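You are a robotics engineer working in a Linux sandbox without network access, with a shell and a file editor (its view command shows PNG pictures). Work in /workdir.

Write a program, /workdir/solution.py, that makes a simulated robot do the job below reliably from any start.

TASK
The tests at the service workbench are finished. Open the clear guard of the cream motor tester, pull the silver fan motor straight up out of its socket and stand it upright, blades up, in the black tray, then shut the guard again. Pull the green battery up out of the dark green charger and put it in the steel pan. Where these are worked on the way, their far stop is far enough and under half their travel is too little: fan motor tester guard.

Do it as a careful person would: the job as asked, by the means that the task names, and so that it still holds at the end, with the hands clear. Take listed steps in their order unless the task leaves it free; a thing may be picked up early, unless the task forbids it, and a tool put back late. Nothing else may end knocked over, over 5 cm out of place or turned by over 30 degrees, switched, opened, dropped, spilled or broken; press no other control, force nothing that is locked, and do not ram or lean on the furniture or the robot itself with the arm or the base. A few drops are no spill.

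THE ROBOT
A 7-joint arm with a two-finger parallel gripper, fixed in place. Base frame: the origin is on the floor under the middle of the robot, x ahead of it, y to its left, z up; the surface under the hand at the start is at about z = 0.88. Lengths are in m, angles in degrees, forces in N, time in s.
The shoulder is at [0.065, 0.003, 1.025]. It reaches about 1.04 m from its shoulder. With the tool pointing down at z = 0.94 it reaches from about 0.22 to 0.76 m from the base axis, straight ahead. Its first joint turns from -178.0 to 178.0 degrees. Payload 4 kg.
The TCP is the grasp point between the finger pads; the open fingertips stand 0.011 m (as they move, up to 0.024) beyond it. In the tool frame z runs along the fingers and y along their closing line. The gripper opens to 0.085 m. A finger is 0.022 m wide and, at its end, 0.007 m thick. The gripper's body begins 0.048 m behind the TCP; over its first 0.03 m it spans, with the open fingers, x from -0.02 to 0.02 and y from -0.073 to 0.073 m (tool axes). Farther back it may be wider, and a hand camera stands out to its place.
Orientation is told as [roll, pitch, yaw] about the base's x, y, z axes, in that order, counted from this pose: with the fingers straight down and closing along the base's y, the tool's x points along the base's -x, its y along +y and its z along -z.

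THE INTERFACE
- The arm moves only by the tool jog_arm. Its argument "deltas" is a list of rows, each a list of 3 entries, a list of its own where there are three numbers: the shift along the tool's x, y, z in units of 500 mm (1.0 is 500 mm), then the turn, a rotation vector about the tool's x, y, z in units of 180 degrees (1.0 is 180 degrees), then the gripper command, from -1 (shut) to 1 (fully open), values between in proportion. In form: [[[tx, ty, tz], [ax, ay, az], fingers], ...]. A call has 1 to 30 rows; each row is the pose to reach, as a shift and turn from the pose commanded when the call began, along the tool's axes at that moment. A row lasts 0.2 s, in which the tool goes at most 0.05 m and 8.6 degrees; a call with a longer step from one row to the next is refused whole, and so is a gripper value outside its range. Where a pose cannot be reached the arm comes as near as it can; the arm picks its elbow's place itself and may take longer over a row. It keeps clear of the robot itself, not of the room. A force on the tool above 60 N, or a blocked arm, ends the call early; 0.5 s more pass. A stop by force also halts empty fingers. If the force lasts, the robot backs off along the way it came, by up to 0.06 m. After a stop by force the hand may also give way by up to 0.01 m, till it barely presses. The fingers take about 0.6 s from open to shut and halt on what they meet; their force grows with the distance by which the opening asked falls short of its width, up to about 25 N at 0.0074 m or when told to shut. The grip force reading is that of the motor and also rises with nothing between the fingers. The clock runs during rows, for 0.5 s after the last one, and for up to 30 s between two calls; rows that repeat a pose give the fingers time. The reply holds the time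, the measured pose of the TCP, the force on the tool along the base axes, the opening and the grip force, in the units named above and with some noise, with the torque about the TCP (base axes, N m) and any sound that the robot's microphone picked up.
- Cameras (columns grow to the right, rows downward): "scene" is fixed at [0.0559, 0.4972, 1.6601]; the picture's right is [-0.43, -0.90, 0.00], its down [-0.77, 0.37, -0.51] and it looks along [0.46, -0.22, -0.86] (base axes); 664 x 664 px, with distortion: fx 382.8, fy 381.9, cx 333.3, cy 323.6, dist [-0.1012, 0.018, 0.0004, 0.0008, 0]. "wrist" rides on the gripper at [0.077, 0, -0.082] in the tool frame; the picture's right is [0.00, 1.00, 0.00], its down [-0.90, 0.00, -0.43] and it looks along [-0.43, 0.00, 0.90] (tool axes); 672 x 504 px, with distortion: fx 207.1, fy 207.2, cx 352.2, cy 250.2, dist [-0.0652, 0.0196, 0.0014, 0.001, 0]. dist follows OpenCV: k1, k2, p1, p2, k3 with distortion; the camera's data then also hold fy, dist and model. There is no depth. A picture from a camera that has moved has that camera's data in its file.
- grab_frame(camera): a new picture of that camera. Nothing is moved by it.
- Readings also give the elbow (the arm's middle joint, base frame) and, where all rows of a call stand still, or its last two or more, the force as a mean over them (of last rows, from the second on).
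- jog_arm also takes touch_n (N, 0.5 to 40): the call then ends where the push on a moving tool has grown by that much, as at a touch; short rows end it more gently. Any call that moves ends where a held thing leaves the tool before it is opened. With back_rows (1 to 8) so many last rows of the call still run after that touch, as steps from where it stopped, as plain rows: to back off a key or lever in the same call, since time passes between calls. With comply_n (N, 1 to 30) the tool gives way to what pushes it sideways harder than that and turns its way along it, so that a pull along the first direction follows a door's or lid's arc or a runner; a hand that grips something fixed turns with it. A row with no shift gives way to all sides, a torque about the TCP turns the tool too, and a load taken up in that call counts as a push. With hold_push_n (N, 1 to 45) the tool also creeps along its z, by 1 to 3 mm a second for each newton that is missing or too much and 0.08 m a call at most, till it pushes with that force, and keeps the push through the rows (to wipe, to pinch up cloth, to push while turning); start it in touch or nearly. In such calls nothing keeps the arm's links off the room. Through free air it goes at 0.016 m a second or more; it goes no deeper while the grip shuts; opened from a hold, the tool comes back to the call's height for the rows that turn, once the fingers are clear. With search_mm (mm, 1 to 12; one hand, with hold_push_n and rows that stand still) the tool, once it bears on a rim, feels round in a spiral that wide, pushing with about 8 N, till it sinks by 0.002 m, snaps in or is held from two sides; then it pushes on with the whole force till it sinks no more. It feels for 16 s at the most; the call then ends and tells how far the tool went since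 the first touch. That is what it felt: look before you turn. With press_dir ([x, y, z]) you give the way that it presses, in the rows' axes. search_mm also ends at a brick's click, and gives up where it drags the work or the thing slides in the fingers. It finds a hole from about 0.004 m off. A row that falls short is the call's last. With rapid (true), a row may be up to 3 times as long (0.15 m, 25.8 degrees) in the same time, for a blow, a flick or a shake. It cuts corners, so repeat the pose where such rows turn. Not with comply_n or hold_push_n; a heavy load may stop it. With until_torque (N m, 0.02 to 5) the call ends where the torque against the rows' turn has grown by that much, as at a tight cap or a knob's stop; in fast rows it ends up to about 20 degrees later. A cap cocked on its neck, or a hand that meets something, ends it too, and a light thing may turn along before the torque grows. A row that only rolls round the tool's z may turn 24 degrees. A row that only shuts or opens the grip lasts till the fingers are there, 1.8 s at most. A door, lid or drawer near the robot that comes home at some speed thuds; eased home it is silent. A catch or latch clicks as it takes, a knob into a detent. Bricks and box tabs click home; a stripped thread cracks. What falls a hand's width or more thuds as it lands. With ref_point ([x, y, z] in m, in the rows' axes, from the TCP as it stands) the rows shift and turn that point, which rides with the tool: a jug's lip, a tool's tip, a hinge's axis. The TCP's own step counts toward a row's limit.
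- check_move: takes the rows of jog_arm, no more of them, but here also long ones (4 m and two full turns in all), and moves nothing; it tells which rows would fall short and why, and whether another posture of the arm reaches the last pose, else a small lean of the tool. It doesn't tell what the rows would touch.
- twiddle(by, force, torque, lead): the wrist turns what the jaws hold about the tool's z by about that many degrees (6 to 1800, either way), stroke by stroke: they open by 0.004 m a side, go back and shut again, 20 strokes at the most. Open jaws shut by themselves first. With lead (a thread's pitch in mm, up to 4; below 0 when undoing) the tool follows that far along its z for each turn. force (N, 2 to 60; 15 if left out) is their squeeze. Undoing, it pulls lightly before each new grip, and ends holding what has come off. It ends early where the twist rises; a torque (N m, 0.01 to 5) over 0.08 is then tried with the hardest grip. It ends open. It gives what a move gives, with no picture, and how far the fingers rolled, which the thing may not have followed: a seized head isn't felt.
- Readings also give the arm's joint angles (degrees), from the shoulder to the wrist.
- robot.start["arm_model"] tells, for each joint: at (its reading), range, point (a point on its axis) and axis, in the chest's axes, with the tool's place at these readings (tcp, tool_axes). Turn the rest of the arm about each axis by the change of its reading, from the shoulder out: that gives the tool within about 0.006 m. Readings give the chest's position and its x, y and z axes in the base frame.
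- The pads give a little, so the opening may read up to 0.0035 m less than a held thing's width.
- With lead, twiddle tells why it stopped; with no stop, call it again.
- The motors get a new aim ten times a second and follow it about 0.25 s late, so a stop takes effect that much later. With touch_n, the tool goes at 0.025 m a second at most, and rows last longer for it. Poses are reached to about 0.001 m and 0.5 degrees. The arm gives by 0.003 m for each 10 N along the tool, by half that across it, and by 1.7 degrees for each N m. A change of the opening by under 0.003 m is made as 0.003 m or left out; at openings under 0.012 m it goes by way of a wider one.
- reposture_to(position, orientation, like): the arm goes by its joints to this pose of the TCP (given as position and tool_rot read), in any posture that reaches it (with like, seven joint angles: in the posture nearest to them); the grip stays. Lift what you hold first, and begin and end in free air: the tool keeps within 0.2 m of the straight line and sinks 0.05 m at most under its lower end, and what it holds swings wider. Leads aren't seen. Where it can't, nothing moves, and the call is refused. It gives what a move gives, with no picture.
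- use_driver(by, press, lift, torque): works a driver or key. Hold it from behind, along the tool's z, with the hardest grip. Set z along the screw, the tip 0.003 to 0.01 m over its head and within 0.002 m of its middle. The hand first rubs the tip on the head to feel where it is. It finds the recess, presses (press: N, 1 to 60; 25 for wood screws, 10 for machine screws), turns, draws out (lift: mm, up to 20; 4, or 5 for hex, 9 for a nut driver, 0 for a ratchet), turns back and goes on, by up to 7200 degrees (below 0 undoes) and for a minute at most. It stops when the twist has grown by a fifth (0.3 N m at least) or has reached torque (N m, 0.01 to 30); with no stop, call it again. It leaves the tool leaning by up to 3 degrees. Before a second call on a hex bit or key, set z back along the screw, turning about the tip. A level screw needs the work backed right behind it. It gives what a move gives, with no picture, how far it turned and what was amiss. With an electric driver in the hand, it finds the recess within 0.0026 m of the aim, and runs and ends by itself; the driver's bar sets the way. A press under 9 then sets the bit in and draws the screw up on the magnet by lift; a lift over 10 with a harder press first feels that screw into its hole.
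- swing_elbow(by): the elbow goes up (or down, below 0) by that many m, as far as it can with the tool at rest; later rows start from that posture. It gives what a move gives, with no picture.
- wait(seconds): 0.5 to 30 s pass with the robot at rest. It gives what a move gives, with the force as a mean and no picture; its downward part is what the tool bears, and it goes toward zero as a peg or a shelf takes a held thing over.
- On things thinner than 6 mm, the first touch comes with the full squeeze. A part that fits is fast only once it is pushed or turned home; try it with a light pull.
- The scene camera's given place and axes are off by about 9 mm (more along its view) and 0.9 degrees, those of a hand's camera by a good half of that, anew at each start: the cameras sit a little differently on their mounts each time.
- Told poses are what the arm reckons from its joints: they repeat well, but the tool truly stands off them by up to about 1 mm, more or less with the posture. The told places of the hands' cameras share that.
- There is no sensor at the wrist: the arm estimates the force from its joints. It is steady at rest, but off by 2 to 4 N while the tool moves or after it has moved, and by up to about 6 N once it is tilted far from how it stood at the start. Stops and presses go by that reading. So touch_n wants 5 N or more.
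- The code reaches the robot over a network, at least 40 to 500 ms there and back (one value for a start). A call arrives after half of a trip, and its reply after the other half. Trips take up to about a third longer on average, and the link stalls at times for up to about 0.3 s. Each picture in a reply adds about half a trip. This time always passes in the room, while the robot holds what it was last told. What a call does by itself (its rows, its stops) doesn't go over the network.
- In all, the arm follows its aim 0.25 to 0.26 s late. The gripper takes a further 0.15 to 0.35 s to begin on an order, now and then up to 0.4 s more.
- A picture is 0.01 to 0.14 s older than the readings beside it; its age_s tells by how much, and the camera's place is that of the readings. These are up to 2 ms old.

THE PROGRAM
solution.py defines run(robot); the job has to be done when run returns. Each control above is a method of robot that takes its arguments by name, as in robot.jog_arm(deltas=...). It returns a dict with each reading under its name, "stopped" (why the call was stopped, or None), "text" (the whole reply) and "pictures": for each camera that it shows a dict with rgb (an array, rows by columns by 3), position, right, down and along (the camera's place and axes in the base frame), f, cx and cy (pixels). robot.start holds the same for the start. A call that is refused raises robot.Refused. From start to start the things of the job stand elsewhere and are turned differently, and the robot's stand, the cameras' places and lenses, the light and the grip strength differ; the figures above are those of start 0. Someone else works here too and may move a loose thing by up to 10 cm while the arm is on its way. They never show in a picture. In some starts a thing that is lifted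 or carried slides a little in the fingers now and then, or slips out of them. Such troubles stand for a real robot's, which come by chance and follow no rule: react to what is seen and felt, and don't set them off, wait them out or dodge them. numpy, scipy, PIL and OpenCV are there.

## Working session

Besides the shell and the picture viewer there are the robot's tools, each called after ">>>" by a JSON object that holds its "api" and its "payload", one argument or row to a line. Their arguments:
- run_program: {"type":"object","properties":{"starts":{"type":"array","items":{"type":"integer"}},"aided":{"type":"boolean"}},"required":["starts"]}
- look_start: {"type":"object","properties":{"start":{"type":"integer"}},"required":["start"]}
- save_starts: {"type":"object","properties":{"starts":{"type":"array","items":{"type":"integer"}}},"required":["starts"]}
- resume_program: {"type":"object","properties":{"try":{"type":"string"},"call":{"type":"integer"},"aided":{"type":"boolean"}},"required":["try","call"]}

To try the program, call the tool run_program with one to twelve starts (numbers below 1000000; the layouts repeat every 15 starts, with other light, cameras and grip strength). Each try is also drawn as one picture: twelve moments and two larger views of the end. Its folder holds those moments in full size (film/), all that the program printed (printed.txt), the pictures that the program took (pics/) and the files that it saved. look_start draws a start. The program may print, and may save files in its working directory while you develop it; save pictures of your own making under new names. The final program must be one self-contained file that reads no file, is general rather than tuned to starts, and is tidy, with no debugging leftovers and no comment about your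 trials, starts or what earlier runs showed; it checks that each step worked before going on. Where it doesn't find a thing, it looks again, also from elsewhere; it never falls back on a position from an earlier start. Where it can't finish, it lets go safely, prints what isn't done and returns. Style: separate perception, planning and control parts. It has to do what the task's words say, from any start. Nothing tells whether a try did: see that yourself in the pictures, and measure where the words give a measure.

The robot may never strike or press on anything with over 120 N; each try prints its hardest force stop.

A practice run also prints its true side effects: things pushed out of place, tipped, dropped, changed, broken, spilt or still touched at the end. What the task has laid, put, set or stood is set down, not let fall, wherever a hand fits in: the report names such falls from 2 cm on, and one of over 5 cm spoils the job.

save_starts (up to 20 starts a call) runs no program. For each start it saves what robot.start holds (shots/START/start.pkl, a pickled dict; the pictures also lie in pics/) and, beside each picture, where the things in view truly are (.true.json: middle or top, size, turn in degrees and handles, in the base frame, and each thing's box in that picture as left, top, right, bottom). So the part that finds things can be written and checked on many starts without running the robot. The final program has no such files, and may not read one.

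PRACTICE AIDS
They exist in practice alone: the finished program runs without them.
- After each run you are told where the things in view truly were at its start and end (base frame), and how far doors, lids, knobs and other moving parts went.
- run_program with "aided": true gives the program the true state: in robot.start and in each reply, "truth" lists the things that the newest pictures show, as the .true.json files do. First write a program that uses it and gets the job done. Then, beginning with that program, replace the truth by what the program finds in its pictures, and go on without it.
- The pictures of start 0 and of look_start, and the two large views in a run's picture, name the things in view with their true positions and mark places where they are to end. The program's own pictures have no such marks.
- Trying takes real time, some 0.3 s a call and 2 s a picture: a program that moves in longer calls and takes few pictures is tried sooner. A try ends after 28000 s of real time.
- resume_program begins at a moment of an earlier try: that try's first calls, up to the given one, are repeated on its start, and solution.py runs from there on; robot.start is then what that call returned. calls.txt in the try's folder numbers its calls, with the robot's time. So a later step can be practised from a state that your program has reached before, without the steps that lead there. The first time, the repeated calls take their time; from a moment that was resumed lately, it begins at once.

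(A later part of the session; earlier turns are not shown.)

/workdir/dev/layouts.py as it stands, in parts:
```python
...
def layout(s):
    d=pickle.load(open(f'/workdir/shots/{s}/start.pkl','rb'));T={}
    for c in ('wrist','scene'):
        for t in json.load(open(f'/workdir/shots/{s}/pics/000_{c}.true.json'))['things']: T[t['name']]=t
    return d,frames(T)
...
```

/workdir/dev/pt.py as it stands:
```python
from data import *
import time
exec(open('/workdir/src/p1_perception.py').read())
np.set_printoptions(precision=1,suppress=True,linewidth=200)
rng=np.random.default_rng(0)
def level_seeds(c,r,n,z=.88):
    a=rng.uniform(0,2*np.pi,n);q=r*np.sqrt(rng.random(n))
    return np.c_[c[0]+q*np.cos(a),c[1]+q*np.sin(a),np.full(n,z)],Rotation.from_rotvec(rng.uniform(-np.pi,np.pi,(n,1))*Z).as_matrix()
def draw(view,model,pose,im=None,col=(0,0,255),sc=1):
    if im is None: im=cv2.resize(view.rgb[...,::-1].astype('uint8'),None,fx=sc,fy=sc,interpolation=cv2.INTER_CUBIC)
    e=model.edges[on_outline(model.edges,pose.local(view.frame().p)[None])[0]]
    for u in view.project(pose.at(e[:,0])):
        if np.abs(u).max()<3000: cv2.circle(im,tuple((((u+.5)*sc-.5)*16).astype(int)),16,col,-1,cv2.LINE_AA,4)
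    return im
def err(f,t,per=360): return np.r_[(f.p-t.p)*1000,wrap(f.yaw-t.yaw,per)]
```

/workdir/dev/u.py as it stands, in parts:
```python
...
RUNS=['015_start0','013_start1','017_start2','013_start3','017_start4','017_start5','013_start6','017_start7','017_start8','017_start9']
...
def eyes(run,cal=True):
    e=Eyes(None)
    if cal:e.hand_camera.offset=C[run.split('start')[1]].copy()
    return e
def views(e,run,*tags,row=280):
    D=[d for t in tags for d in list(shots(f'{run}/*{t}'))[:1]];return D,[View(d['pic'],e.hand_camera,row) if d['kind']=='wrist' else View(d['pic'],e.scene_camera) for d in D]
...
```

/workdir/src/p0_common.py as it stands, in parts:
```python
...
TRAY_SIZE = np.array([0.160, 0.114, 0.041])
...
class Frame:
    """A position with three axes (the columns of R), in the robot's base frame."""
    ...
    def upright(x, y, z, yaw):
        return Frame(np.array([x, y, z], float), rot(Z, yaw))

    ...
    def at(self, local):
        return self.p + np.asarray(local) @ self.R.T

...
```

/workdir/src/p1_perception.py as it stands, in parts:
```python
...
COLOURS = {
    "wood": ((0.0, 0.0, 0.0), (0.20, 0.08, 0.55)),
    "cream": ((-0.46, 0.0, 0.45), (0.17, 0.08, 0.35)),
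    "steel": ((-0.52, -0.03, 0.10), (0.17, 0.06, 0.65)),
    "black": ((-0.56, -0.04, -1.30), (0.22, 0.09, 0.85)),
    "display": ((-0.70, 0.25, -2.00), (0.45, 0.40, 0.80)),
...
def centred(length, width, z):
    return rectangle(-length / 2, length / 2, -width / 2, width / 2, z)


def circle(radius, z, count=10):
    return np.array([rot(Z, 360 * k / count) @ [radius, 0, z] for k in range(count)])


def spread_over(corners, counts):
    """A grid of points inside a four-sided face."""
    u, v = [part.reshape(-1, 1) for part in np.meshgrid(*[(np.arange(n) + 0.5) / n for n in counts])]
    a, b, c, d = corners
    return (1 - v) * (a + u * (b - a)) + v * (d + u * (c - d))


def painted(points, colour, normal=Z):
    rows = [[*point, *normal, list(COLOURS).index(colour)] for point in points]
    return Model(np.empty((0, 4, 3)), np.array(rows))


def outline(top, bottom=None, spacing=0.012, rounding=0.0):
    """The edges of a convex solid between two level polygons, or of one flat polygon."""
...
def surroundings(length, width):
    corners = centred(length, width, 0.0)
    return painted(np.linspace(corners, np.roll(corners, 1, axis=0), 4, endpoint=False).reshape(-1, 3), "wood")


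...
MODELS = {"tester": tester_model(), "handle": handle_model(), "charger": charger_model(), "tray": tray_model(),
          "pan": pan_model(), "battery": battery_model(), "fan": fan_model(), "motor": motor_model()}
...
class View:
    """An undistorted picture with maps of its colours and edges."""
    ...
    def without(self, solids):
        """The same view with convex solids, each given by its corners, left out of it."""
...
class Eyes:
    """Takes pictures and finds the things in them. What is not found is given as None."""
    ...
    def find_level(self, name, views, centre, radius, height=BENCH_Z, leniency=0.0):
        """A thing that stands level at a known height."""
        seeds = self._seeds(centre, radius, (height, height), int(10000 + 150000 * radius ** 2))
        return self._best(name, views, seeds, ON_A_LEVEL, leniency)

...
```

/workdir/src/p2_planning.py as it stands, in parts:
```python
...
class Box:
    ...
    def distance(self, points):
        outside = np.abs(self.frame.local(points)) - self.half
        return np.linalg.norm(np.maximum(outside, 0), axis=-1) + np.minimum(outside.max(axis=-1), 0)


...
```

```bash
cd /workdir && cat dev/u5.py dev/u.py dev/w.py && cat dev/data.py | head -40 && ls shots | tr '\n' ' ' && ls runs | tr '\n' ' ' && cat runs/020_start10/log.txt | cut -c1-170
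```

```text
from u import *
exec(open('../src/p2_planning.py').read())
for s in range(15):
    d,L=layout(s);T={k:Frame.upright(*v) for k,v in L.items()};T['charger']=T['tester']@Frame.upright(.125,-.355,0,0);T['battery']=T['battery'].shifted(.025*Z)
    e=Eyes(None);v=View(d['pictures']['scene'],e.scene_camera);o=[]
    for k in('tester','charger','tray','pan'):
        e.find_level(k,[v],.1*X,.8);o.append('%s%.2f'%('' if e.raw.distance(T[k])<.04 else 'X',e.q))
    ok=e.calibrate_scene(v,{k:T[k] for k in('tester','charger','tray','pan')})
    for k in('tray','pan'):
        f=e.find_level(k,[v],T[k].p,.1);o.append('%.0f'%(1000*f.distance(T[k])) if f else '-')
    P=Planner(d);now=np.array(d['joint angles']);t=T['tester'];res=[]
    def plan(tag,opts,obs,balls=HAND_BALLS):
        t0=time.time()
        try: op,q=P.choose(opts() ,obs,now,balls);res.append('%s %.1f/%.2f'%(tag,P.safety,op.cost)+(' %.0fs'%(time.time()-t0) if time.time()-t0>2 else ''));return op
        except Unfinished: res.append(tag+' FAIL')
    obs=obstacles_of(T,0)
    for dist,sides in ((0.36, (-30, 0, 30)), (0.30, (-120, -90, 90, 120))): plan('l',lambda:look_options(t.at([-.04,0,.05]),dist,t.yaw+np.array(sides)),obs,TOOL_BALLS)
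    plan('lc',lambda:look_options(T['charger'].at(.03*Z),.29),obs,TOOL_BALLS)
    plan('g',lambda:guard_options(t,0,95),obstacles_of(T,None))
    o9=obstacles_of(T,95);op=plan('m',lambda:transfers(motor_grasps(t.shifted(.05*Z)),motor_places,T,o9,[]),o9)
    if op: res.append('side %.0f'%wrap(op.detail.frame.yaw-t.yaw))
    plan('b',lambda:transfers(battery_grasps(T['battery']),battery_places,T,obs,[]),obs)
    print(s,*o,'|',*res)
from pt import *
RUNS=['015_start0','013_start1','017_start2','013_start3','017_start4','017_start5','013_start6','017_start7','017_start8','017_start9']
C=pickle.load(open('/workdir/dev/cams.pk','rb'));C={k.split('start')[1]:v for k,v in C.items()}
def eyes(run,cal=True):
    e=Eyes(None)
    if cal:e.hand_camera.offset=C[run.split('start')[1]].copy()
    return e
def views(e,run,*tags,row=280):
    D=[d for t in tags for d in list(shots(f'{run}/*{t}'))[:1]];return D,[View(d['pic'],e.hand_camera,row) if d['kind']=='wrist' else View(d['pic'],e.scene_camera) for d in D]
def tilt(f): return np.degrees(np.arccos(np.clip(f.R[2,2],-1,1)))
def crop(v,models,c,size=.11,n=330):
    u=v.project(c);r=v.lens[0,0]*size/np.linalg.norm(v.told.p-c);k=2*r/n
    im=cv2.warpAffine(v.rgb[...,::-1].astype('uint8'),np.array([[k,0,u[0]-r],[0,k,u[1]-r]]),(n,n),flags=cv2.INTER_CUBIC|cv2.WARP_INVERSE_MAP)
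    for m,f in models:
        m=MODELS[m];e=m.edges[on_outline(m.edges,f.local(v.frame().p)[None])[0]]
        for w in v.project(f.at(e[:,0])):
            if np.abs(w).max()<3000: cv2.circle(im,tuple(((w-u+r)/k*16).astype(int)),18,(0,0,255),-1,cv2.LINE_AA,4)
    return im
def sheet(ims,n=4):
    ims=list(ims)
    while len(ims)%n: ims.append(ims[0]*0)
    cv2.imwrite('/workdir/dev/v.png',np.vstack([np.hstack(ims[i:i+n]) for i in range(0,len(ims),n)]))
from u import *
import json,os,re
def pics(run):
    "pictures in the order taken; index 0 is unused (start), so pic n of the log is entry n"
    return [None]+[f for f in sorted(glob.glob(f'/workdir/runs/{run}/pics/*.png')) if not os.path.basename(f).startswith('000')]
def pic(f):
    d=json.load(open(f[:-4]+'.json'));d['rgb']=cv2.imread(f)[...,::-1].copy();return d
def run_eyes(run):
    e=Eyes(None);t=open(f'/workdir/runs/{run}/log.txt').read()
    for k,c in(('calibrate_hand',e.hand_camera),('calibrate_scene',e.scene_camera)):
        m=re.findall(k+r'.*\[([-0-9. e]+)\]\n',t)
        if m:c.offset=np.array(m[-1].split(),float)
    return e
def view(e,run,n):
    f=pics(run)[n];return View(pic(f),e.hand_camera,280) if 'wrist' in f else View(pic(f),e.scene_camera)
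if __name__=='__main__':
    ims=[]
    for a in sys.argv[3:]:
        run,ns=a.split(':')
        for n in ns.split(','):
            im=cv2.imread(pics(run)[int(n)]);im=im[80:584] if im.shape[0]>600 else im;im=cv2.copyMakeBorder(im,0,0,0,672-im.shape[1],0)
            im=cv2.resize(im,None,fx=float(sys.argv[2]),fy=float(sys.argv[2]),interpolation=cv2.INTER_AREA);cv2.putText(im,run+':'+n,(5,16),0,.5,(0,0,255),1);ims.append(im)
    sheet(ims,int(sys.argv[1]))
import sys,glob,pickle,re;sys.path.insert(0,'/workdir/dev')
from layouts import *
from cam import *
exec(open('/workdir/src/p0_common.py').read())
def shots(pat):
    for f in sorted(glob.glob(f'/workdir/runs/{pat}.pkl')):
        d=pickle.load(open(f,'rb'))
        if 'all' not in d: continue
        d['name']=f[14:-4]; d['kind'],d['pic']=list(d['pictures'].items())[0]
        s=int(re.search(r'start(\d+)',f).group(1)); d['start']=s
        d['F']={k:Frame.upright(*v) for k,v in frames(d['all']).items()}
        d['F']['charger']=d['F']['tester']@Frame.upright(.125,-.355,0,0)
        yield d
0 1 10 11 12 13 14 2 3 4 5 6 7 8 9 002_start14 003_start14 004_start3 005_start3 006_start3 007_start3 008_start3 009_start0 010_start0 011_start0 012_start0 013_start1 013_start3 013_start6 014_start0 015_start0 015_start2 015_start6 016_start0 017_start2 017_start4 017_start5 017_start7 017_start8 017_start9 018_start10 018_start11 019_start10 020_start10 t0 __init__ Robot -> None op 0.0852 tcp [0.372 0.025 1.129]
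t0 find_level tester [1] [0.1 0.  0. ] 0.8 -> ([0.531 0.446 0.88 ] y-0.5 t0.0) q0.86 pic0
t0 route [115.1 -33.8  66.   92.9  31.2 100.6 133 [ 19.976  26.742   0.     56.844 -18.743 [1] -> [1] 
t8 find_level tester [1] [0.531 0.446 0.88 ] 0.15 -> None q0.37 raw([0.533 0.452 0.88 ] y-0.2 t0.0) pic1
t8 find_level tester [1] [0.1 0.  0. ] 0.8 -> ([0.531 0.446 0.88 ] y-0.5 t0.0) q0.86 pic2
t8 route [ 19.9  26.7   0.   56.9 -18.9  89.3  69 [ 19.975  26.736   0.     56.853 -18.743 [1] -> [1] 
t11 find_level tester [1] [0.531 0.446 0.88 ] 0.15 -> None q0.44 raw([0.533 0.452 0.88 ] y-0.7 t0.0) pic3
t11 route [ 19.9  26.7   0.   56.9 -18.9  89.3  69 [ -0.969 -30.171   0.    101.266  -0.328 [1] -> [1] 
t16 find_level tester [1] [0.1 0.  0. ] 0.8 -> ([0.525 0.446 0.88 ] y-0.2 t0.0) q0.73 pic4
t16 route [ -1.1 -30.3   0.2 101.3  -0.6  88.9   1 [32.342 10.294  0.    80.263 -9.612 71.8 [1] -> [1] 
t21 find_level tester [1] [0.525 0.446 0.88 ] 0.15 -> ([0.53  0.457 0.88 ] y-0.4 t0.0) q0.61 pic5
t21 route [31.  10.2 -1.7 80.4 -9.2 71.6 28.8] [ 58.901   8.311   0.     79.005   9.961 [6] -> [1] 
t26 route [ 53.9   8.5  -5.7  78.7  10.7  75.5 -30 [ 37.755  34.679   0.     40.951  -4.    [6] -> [1] 
t33 find_level tester [1] [0.53  0.457 0.88 ] 0.05 -> ([0.526 0.458 0.88 ] y-0.1 t0.0) q0.71 pic7
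t33 find_level tester [1] [0.53  0.457 0.88 ] 0.05 -> ([0.531 0.452 0.88 ] y-0.2 t0.0) q0.54 pic7
t33 calibrate_hand [2] ([0.53  0.457 0.88 ] y-0.4 t0.0) -> ([0.526 0.46  0.88 ] y-0.0 t0.0) [-0.001  0.    -0.008  0.003 -0.001 -0.004]
t33 find_level charger [1] [0.1 0.  0. ] 0.8 -> ([0.653 0.083 0.88 ] y-1.0 t0.0) q0.50 pic7
t33 route [ 36.9  34.6  -2.4  41.2  -2.4 101.   50 [ 2.432 24.398  0.    63.618 -2.306 87.5 [6] -> [1] 
t37 find_level charger [1] [0.653 0.083 0.88 ] 0.15 -> ([0.65  0.105 0.88 ] y0.1 t0.0) q0.58 pic8
t37 find_level pan [1] [0.1 0.  0. ] 0.8 -> ([ 0.393 -0.129  0.88 ] y-6.1 t0.0) q0.63 pic9
t37 route [ 2.4 24.4  0.1 63.6 -2.5 87.6 27.9] [-32.284  -9.444   0.     95.999  -2.664 [8] -> [1] 
t42 find_level pan [1] [ 0.393 -0.129  0.88 ] 0.15 -> ([ 0.394 -0.117  0.88 ] y174.4 t0.0) q0.76 pic10
t42 find_level tray [1] [0.1 0.  0. ] 0.8 -> ([0.228 0.392 0.88 ] y81.5 t0.0) q0.75 pic11
t42 route [-29.8  -9.6   1.8  96.1  -2.2  89.1  31 [50.093 15.888  0.    74.232 -4.919 90.7 [12] -> [1] 
t50 find_level tray [1] [0.228 0.392 0.88 ] 0.15 -> ([0.225 0.401 0.88 ] y-97.9 t0.0) q0.62 pic12
t50 find_level tester [1] [0.526 0.46  0.88 ] 0.06 -> ([0.531 0.446 0.88 ] y-0.5 t0.0) q0.86 pic13
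t50 find_level tester [1] [0.526 0.46  0.88 ] 0.06 -> ([0.531 0.446 0.88 ] y-0.4 t0.0) q0.86 pic13
t50 find_level tester [1] [0.526 0.46  0.88 ] 0.06 -> ([0.531 0.446 0.88 ] y-0.5 t0.0) q0.85 pic13
t50 find_level tester [1] [0.526 0.46  0.88 ] 0.06 -> ([0.531 0.446 0.88 ] y-0.5 t0.0) q0.86 pic13
t50 find_level charger [1] [0.65  0.105 0.88 ] 0.06 -> ([0.653 0.083 0.88 ] y-1.0 t0.0) q0.50 raw([0.653 0.083 0.88 ] y-1.0 t0.0) pic13
t50 find_level charger [1] [0.65  0.105 0.88 ] 0.06 -> ([0.653 0.083 0.88 ] y-1.0 t0.0) q0.50 raw([0.653 0.083 0.88 ] y-1.0 t0.0) pic13
t50 find_level charger [1] [0.65  0.105 0.88 ] 0.06 -> ([0.653 0.083 0.88 ] y-1.0 t0.0) q0.50 pic13
t50 find_level charger [1] [0.65  0.105 0.88 ] 0.06 -> ([0.653 0.083 0.88 ] y-0.9 t0.0) q0.46 raw([0.653 0.083 0.88 ] y-0.9 t0.0) pic13
t50 calibrate_scene [4] dict -> True [-0.01   0.005 -0.002 -0.009  0.004 -0.016]
t50 route [49.8 16.  -0.5 74.  -4.7 90.9 99.6] [ 90.13   13.686   0.    107.561  60.123 [16] -> [2] 
t61 guard_angle [1] ([0.526 0.46  0.88 ] y-0.0 t0.0) -> -0.25 q0.73
t83 guard_angle [1] ([0.526 0.46  0.88 ] y-0.0 t0.0) -> 94.75 q0.83
t83 route [47.1 26.4 -7.2 41.  29.5 73.7 44.7] [52.295  7.779  0.    84.565 -4.632 85.7 [16] -> [1] 
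t87 find_level tray [1] [0.225 0.401 0.88 ] 0.15 -> ([0.224 0.4   0.88 ] y-97.8 t0.0) q0.67 pic16
t87 choose safety 0.95 cost 0.08 n135
t87 route [49.4  7.9 -3.7 84.5 -3.9 85.6 67. ] [  54.039   30.438  -40.      86.221 -10 [16] -> [1] 
t104 find_near fan [2] ([0.526 0.46  0.996] y-0.0 t0.0) 0.01 -> ([0.525 0.459 0.997] y-162.1 t1.2) q0.80 pic18
t113 take Grasp -> None op 0.0740 tcp [0.501 0.46  0.992]
t113 choose safety 0.95 cost 0.08 n45
t119 find_level tray [1] [0.224 0.4   0.88 ] 0.13 -> None q0.03 raw([0.337 0.494 0.88 ] y-42.3 t0.0) pic20
t119 find_level tray [1] [0.224 0.4   0.88 ] 0.13 -> None q0.46 raw([0.257 0.396 0.88 ] y-89.5 t0.0) pic20
t119 has_moved tray [2] -> False op 0.0740 tcp [0.204 0.399 0.991]
t119 bring function tray function -> ([0.228 0.4   0.884] y0.2 t0.0) op 0.0740 tcp [0.204 0.399 0.991]
t121 find_near fan [1] ([0.229 0.399 1.025] y0.1 t0.1) 0.02 -> ([0.229 0.398 1.026] y-90.1 t0.7) q0.90 pic21
t121 motor_grip -> ([-0.026  0.001  0.032] y0.2 t116.5) op 0.0740 tcp [0.204 0.399 0.991]
t126   stop: stopped in row 15: the force on the tool changed by as much as was ask [] [0.205 0.401 0.92 ] op 0.074 [0.2, -0.9, -2.6]
t126 lower ([0.205 0.4   0.921] y0.4 t121.0) -> None [0.205 0.401 0.92 ]
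t127 set_down ([0.205 0.4   0.921] y0.4 t121.0) 0.015 -> True op 0.0848 tcp [0.204 0.401 0.92 ]
t136 find_near fan [2] ([0.228 0.4   0.95 ] y0.2 t0.0) 0.03 -> ([0.223 0.406 0.951] y-132.1 t0.7) q0.83 pic23
t136 find_level tray [2] [0.223 0.406 0.951] 0.07 -> ([0.225 0.401 0.88 ] y82.6 t0.0) q0.48 raw([0.225 0.401 0.88 ] y82.6 t0.0) pic23
t136 motor_stands ([0.223 0.406 0.951] y-132.1 t0.7) [2] -> True op 0.0852 tcp [0.129 0.398 1.054]
t136 find_level tray [2] [0.223 0.406 0.951] 0.07 -> ([0.225 0.401 0.88 ] y-97.4 t0.0) q0.47 raw([0.225 0.401 0.88 ] y-97.4 t0.0) pic23
t136 motor_stands ([0.223 0.406 0.951] y-132.1 t0.7) [2] -> True op 0.0852 tcp [0.129 0.398 1.054]
t136 route [  67.3   26.   -55.5   94.7 -130.1  -93 [  62.097   31.286    0.      42.122 -13 [16] -> [2] 
t143 guard_angle [1] ([0.526 0.46  0.88 ] y-0.0 t0.0) -> 93.75 q0.80
t164 guard_angle [1] ([0.526 0.46  0.88 ] y-0.0 t0.0) -> -0.75 q0.63
t164 route [  87.1   24.9   -5.5   90.6 -126.   -75 [ 12.458  23.144   0.     65.545   1.087 [16] -> [1] 
t177 find_level charger [1] [0.65  0.105 0.88 ] 0.15 -> ([0.65  0.104 0.88 ] y0.1 t0.0) q0.65 pic26
t177 find_level battery [1] [0.63  0.054 0.88 ] 0.1 0.9400000000000001 -> ([0.656 0.104 0.94 ] y0.0 t0.0) q0.69 pic26
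t177 route [ 12.4  23.1  -0.2  65.8   1.1  86.1 -12 [-13.892 -11.218   0.     97.341   1.39  [16] -> [1] 
t181 find_level pan [1] [ 0.394 -0.117  0.88 ] 0.15 -> ([ 0.394 -0.117  0.88 ] y174.5 t0.0) q0.78 pic27
t181 choose safety 1.00 cost 0.06 n300
t181 route [-12.8 -11.2   0.6  97.3   1.8  89.2 -16 [ 11.677  27.614   0.     60.074   2.453 [16] -> [1] 
t196 take Grasp -> None op 0.0480 tcp [0.657 0.105 1.011]
t196 choose safety 1.00 cost 0.00 n15
t201 find_level pan [1] [ 0.394 -0.117  0.88 ] 0.13 -> ([ 0.394 -0.117  0.88 ] y174.7 t0.0) q0.63 pic29
t201 has_moved pan [1] -> False op 0.0480 tcp [ 0.394 -0.116  1.012]
t201 bring function pan function -> ([ 0.394 -0.117  0.884] y0.0 t0.0) op 0.0480 tcp [ 0.394 -0.116  1.012]
t207   stop: stopped in row 14: the force on the tool changed by as much as was ask [] [ 0.393 -0.117  0.922] op 0.048 [2.5, -0.4, -1.8]
t207 lower ([ 0.394 -0.117  0.92 ] y0.0 t168.0) -> None [ 0.393 -0.117  0.922]
t208 set_down ([ 0.394 -0.117  0.92 ] y0.0 t168.0) 0.038 -> True op 0.0705 tcp [ 0.393 -0.117  0.922]
t211 route [-16.7  -1.8   7.  105.3  -5.2  65.5  25 [  1.432 -26.288   0.    125.759  11.475 [16] -> [2] 
t218 route [  1.4 -26.4  -0.2 125.8  11.5  63.7 -35 [  11.416   21.88     0.      80.039   1 [16] -> [2] 
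t226 find_loose battery [2] [ 0.394 -0.117  0.909] 0.06 -> ([ 0.388 -0.117  0.905] y0.3 t1.8) q0.46 raw([ 0.388 -0.117  0.905] y0.3 t1.8) pic31
t226 find_level pan [2] [ 0.388 -0.117  0.905] 0.12 -> ([ 0.394 -0.117  0.88 ] y-5.4 t0.0) q0.62 pic31
t226 battery_lies ([ 0.388 -0.117  0.905] y0.3 t1.8) [2] -> True op 0.0852 tcp [0.462 0.002 1.06 ]
t226 find_level pan [2] [ 0.388 -0.117  0.905] 0.12 -> ([ 0.394 -0.117  0.88 ] y-5.4 t0.0) q0.62 pic31
t226 battery_lies ([ 0.388 -0.117  0.905] y0.3 t1.8) [2] -> True op 0.0852 tcp [0.462 0.002 1.06 ]
```

```bash
cd /workdir/dev && python w.py 2 0.8 020_start10:19,20,21,28
```

```text
(no output)
```

View /workdir/dev/v.png

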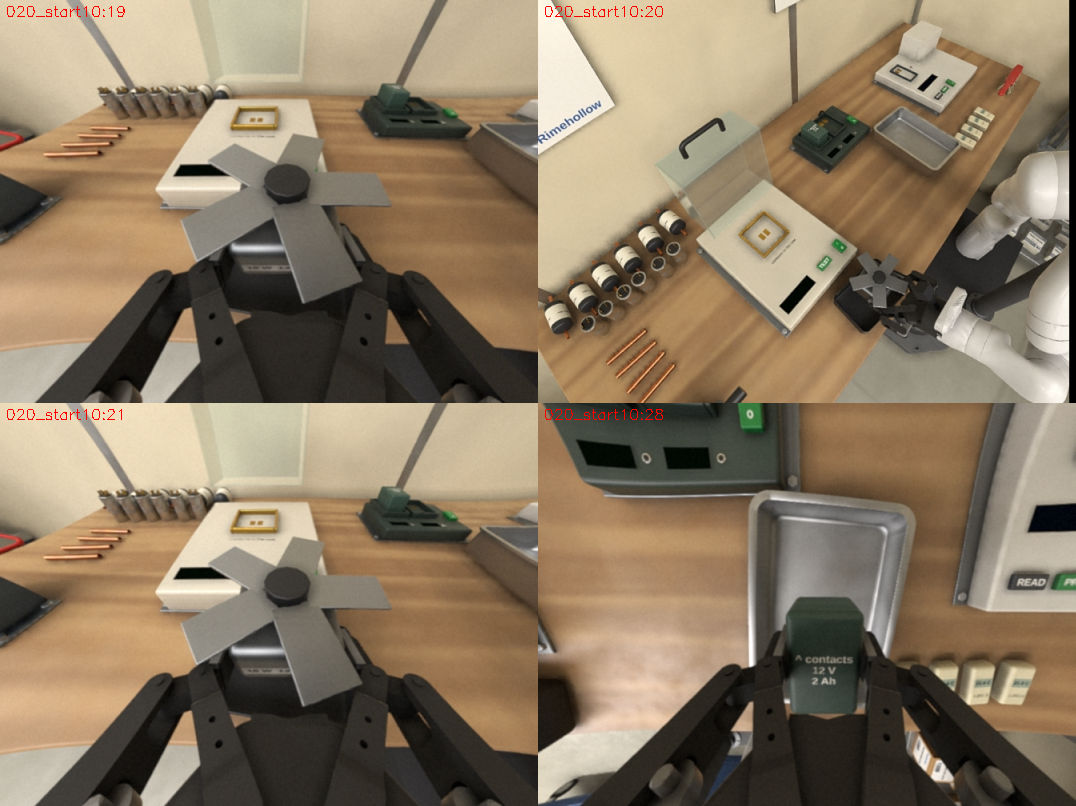

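```bash
cd /workdir/dev && cat pt.py | head -20 && cat > u9.py <<'E'
from u import *
def tm(floor,ring):
    rim = centred(0.156, 0.110, TRAY_SIZE[2]);pts=spread_over(rim,(7,5))
    m=outline(rim, centred(0.150, 0.104, 0), 0.008, 0.012)+painted(pts,floor)+surroundings(0.21,0.165)
    if ring:
        c=centred(0.146,0.100,TRAY_SIZE[2]-.004);m+=painted(np.linspace(c,np.roll(c,1,axis=0),ring,endpoint=False).reshape(-1,3),'black')
    return m
COLOURS['brass']=((-0.56,-0.04,-0.9),(0.22,0.09,1.3))
V={'old':tm('black',0),'gloss':tm('brass',0),'gl+ring':tm('brass',5),'bl+ring':tm('black',6)}
for s in range(15):
    d,L=layout(s);T={k:Frame.upright(*v) for k,v in L.items()}
    e=Eyes(None);v=View(d['pictures']['scene'],e.scene_camera);o=[]
    vm=v.without([T['tray'].at(circle(.05,.02))])
    for k,m in V.items():
        MODELS['tray']=m;e.find_level('tray',[v],.1*X,.8);a='%s%.2f'%('' if e.raw.distance(T['tray'])<.04 else 'X',e.q)
        e.find_level('tray',[v.without([T['tray'].at(circle(.11,.02))])],.1*X,.8);o.append(k+' '+a+'/%.2f'%e.q)
    print(s,*o,sep='  ')
E
time python u9.py
```

```text
from data import *
import time
exec(open('/workdir/src/p1_perception.py').read())
np.set_printoptions(precision=1,suppress=True,linewidth=200)
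rng=np.random.default_rng(0)
def level_seeds(c,r,n,z=.88):
    a=rng.uniform(0,2*np.pi,n);q=r*np.sqrt(rng.random(n))
    return np.c_[c[0]+q*np.cos(a),c[1]+q*np.sin(a),np.full(n,z)],Rotation.from_rotvec(rng.uniform(-np.pi,np.pi,(n,1))*Z).as_matrix()
def draw(view,model,pose,im=None,col=(0,0,255),sc=1):
    if im is None: im=cv2.resize(view.rgb[...,::-1].astype('uint8'),None,fx=sc,fy=sc,interpolation=cv2.INTER_CUBIC)
    e=model.edges[on_outline(model.edges,pose.local(view.frame().p)[None])[0]]
    for u in view.project(pose.at(e[:,0])):
        if np.abs(u).max()<3000: cv2.circle(im,tuple((((u+.5)*sc-.5)*16).astype(int)),16,col,-1,cv2.LINE_AA,4)
    return im
def err(f,t,per=360): return np.r_[(f.p-t.p)*1000,wrap(f.yaw-t.yaw,per)]
0  old 0.82/0.41  gloss 0.83/0.55  gl+ring 0.84/0.48  bl+ring 0.83/0.46
1  old 0.30/0.30  gloss 0.54/0.49  gl+ring 0.52/0.40  bl+ring 0.35/0.29
2  old 0.39/0.26  gloss 0.58/0.42  gl+ring 0.52/0.38  bl+ring 0.38/0.19
3  old 0.75/0.48  gloss 0.80/0.48  gl+ring 0.76/0.56  bl+ring 0.72/0.54
4  old 0.51/0.41  gloss 0.63/0.49  gl+ring 0.56/0.37  bl+ring 0.47/0.11
5  old 0.76/0.47  gloss 0.81/0.50  gl+ring 0.76/0.55  bl+ring 0.72/0.52
6  old 0.47/0.30  gloss 0.68/0.53  gl+ring 0.59/0.42  bl+ring 0.44/0.34
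7  old 0.71/0.43  gloss 0.72/0.45  gl+ring 0.73/0.49  bl+ring 0.74/0.47
8  old 0.77/0.43  gloss 0.79/0.52  gl+ring 0.80/0.49  bl+ring 0.79/0.48
9  old 0.45/0.25  gloss 0.61/0.40  gl+ring 0.56/0.36  bl+ring 0.45/0.15
10  old 0.75/0.46  gloss 0.77/0.49  gl+ring 0.76/0.52  bl+ring 0.74/0.51
11  old 0.76/0.42  gloss 0.81/0.52  gl+ring 0.79/0.50  bl+ring 0.76/0.48
12  old X0.25/0.25  gloss 0.60/0.43  gl+ring 0.54/0.39  bl+ring 0.43/0.22
13  old 0.68/0.45  gloss 0.69/0.48  gl+ring 0.74/0.52  bl+ring 0.73/0.50
14  old 0.74/0.40  gloss 0.74/0.47  gl+ring 0.74/0.46  bl+ring 0.75/0.42
real	0m47.086s
user	1m11.400s
sys	0m0.422s
```

```bash
cd /workdir/dev && ls ../runs/017_start2/*.pkl | xargs -n1 basename | tr '\n' ' '; cat > u9.py <<'E'
from u import *
def tm(floor):
    rim = centred(0.156, 0.110, TRAY_SIZE[2]);pts=spread_over(rim,(7,5))
    return outline(rim, centred(0.150, 0.104, 0), 0.008, 0.012)+painted(pts,floor)+surroundings(0.21,0.165)
COLOURS['brass']=((-0.56,-0.04,-1.0),(0.22,0.09,1.3))
V={'old':tm('black'),'gloss':tm('brass')}
for run in RUNS:
    e=eyes(run);o=[]
    for tag,c in(('tray*','tray'),('pan*','pan'),('charger*','charger')):
        try: D,vs=views(e,run,tag)
        except Exception as x: continue
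        if not vs: continue
        for k,m in V.items():
            MODELS['tray']=m;T=D[0]['F'];vv=vs if c=='tray' else [vs[0].without([T['tray'].at(circle(.1,.02))])]
            e.find_level('tray',vv,T[c].p,.15);o.append('%s:%s %.2f'%(c,k,e.q)+(' %.0fmm'%(1000*e.raw.distance(T['tray'])) if c=='tray' else ''))
    print(run,*o,sep='  ')
E
time python u9.py
```

```text
00_look_tester.pkl 01_look_s.pkl 02_look_tester.pkl 03_look_s.pkl 04_handle.pkl 05_guard.pkl 06_guard_s.pkl 07_look_tray.pkl 08_look_s.pkl 09_motor_hi.pkl 10_motor_pre.pkl 11_motor_grip.pkl 12_motor_up.pkl 13_motor_up_s.pkl 14_motor_mid.pkl 15_motor_mid_s.pkl 16_motor_over.pkl 17_motor_over_s.pkl 18_motor_down.pkl 19_motor_free.pkl 20_motor_left.pkl 21_motor_done.pkl 22_motor_done_s.pkl 23_handle.pkl 24_guard.pkl 25_guard_s.pkl 26_look_pan.pkl 27_look_s.pkl 28_look_battery.pkl 29_look_s.pkl 30_bat_hi.pkl 31_bat_pre.pkl 32_bat_grip.pkl 33_bat_up.pkl 34_bat_up_s.pkl 35_bat_over.pkl 36_bat_over_s.pkl 37_bat_down.pkl 38_bat_done.pkl 39_bat_done_s.pkl 015_start0  tray:old 0.63 1mm  tray:gloss 0.75 1mm  pan:old 0.32  pan:gloss 0.47
013_start1  tray:old 0.67 0mm  tray:gloss 0.71 0mm  pan:old 0.12  pan:gloss 0.45
017_start2  tray:old 0.67 1mm  tray:gloss 0.71 1mm  pan:old 0.12  pan:gloss 0.47
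013_start3  tray:old 0.74 1mm  tray:gloss 0.80 1mm  pan:old 0.15  pan:gloss 0.49
017_start4  tray:old 0.74 1mm  tray:gloss 0.81 1mm  pan:old 0.17  pan:gloss 0.49
017_start5  tray:old 0.71 1mm  tray:gloss 0.77 1mm  pan:old 0.17  pan:gloss 0.52
013_start6  tray:old 0.79 2mm  tray:gloss 0.85 2mm  pan:old 0.20  pan:gloss 0.52
017_start7  tray:old 0.69 1mm  tray:gloss 0.72 1mm  pan:old 0.13  pan:gloss 0.47
017_start8  tray:old 0.62 1mm  tray:gloss 0.67 1mm  pan:old 0.12  pan:gloss 0.44
017_start9  tray:old 0.74 1mm  tray:gloss 0.79 1mm  pan:old 0.12  pan:gloss 0.42
real	0m10.430s
user	0m16.899s
sys	0m0.228s
```

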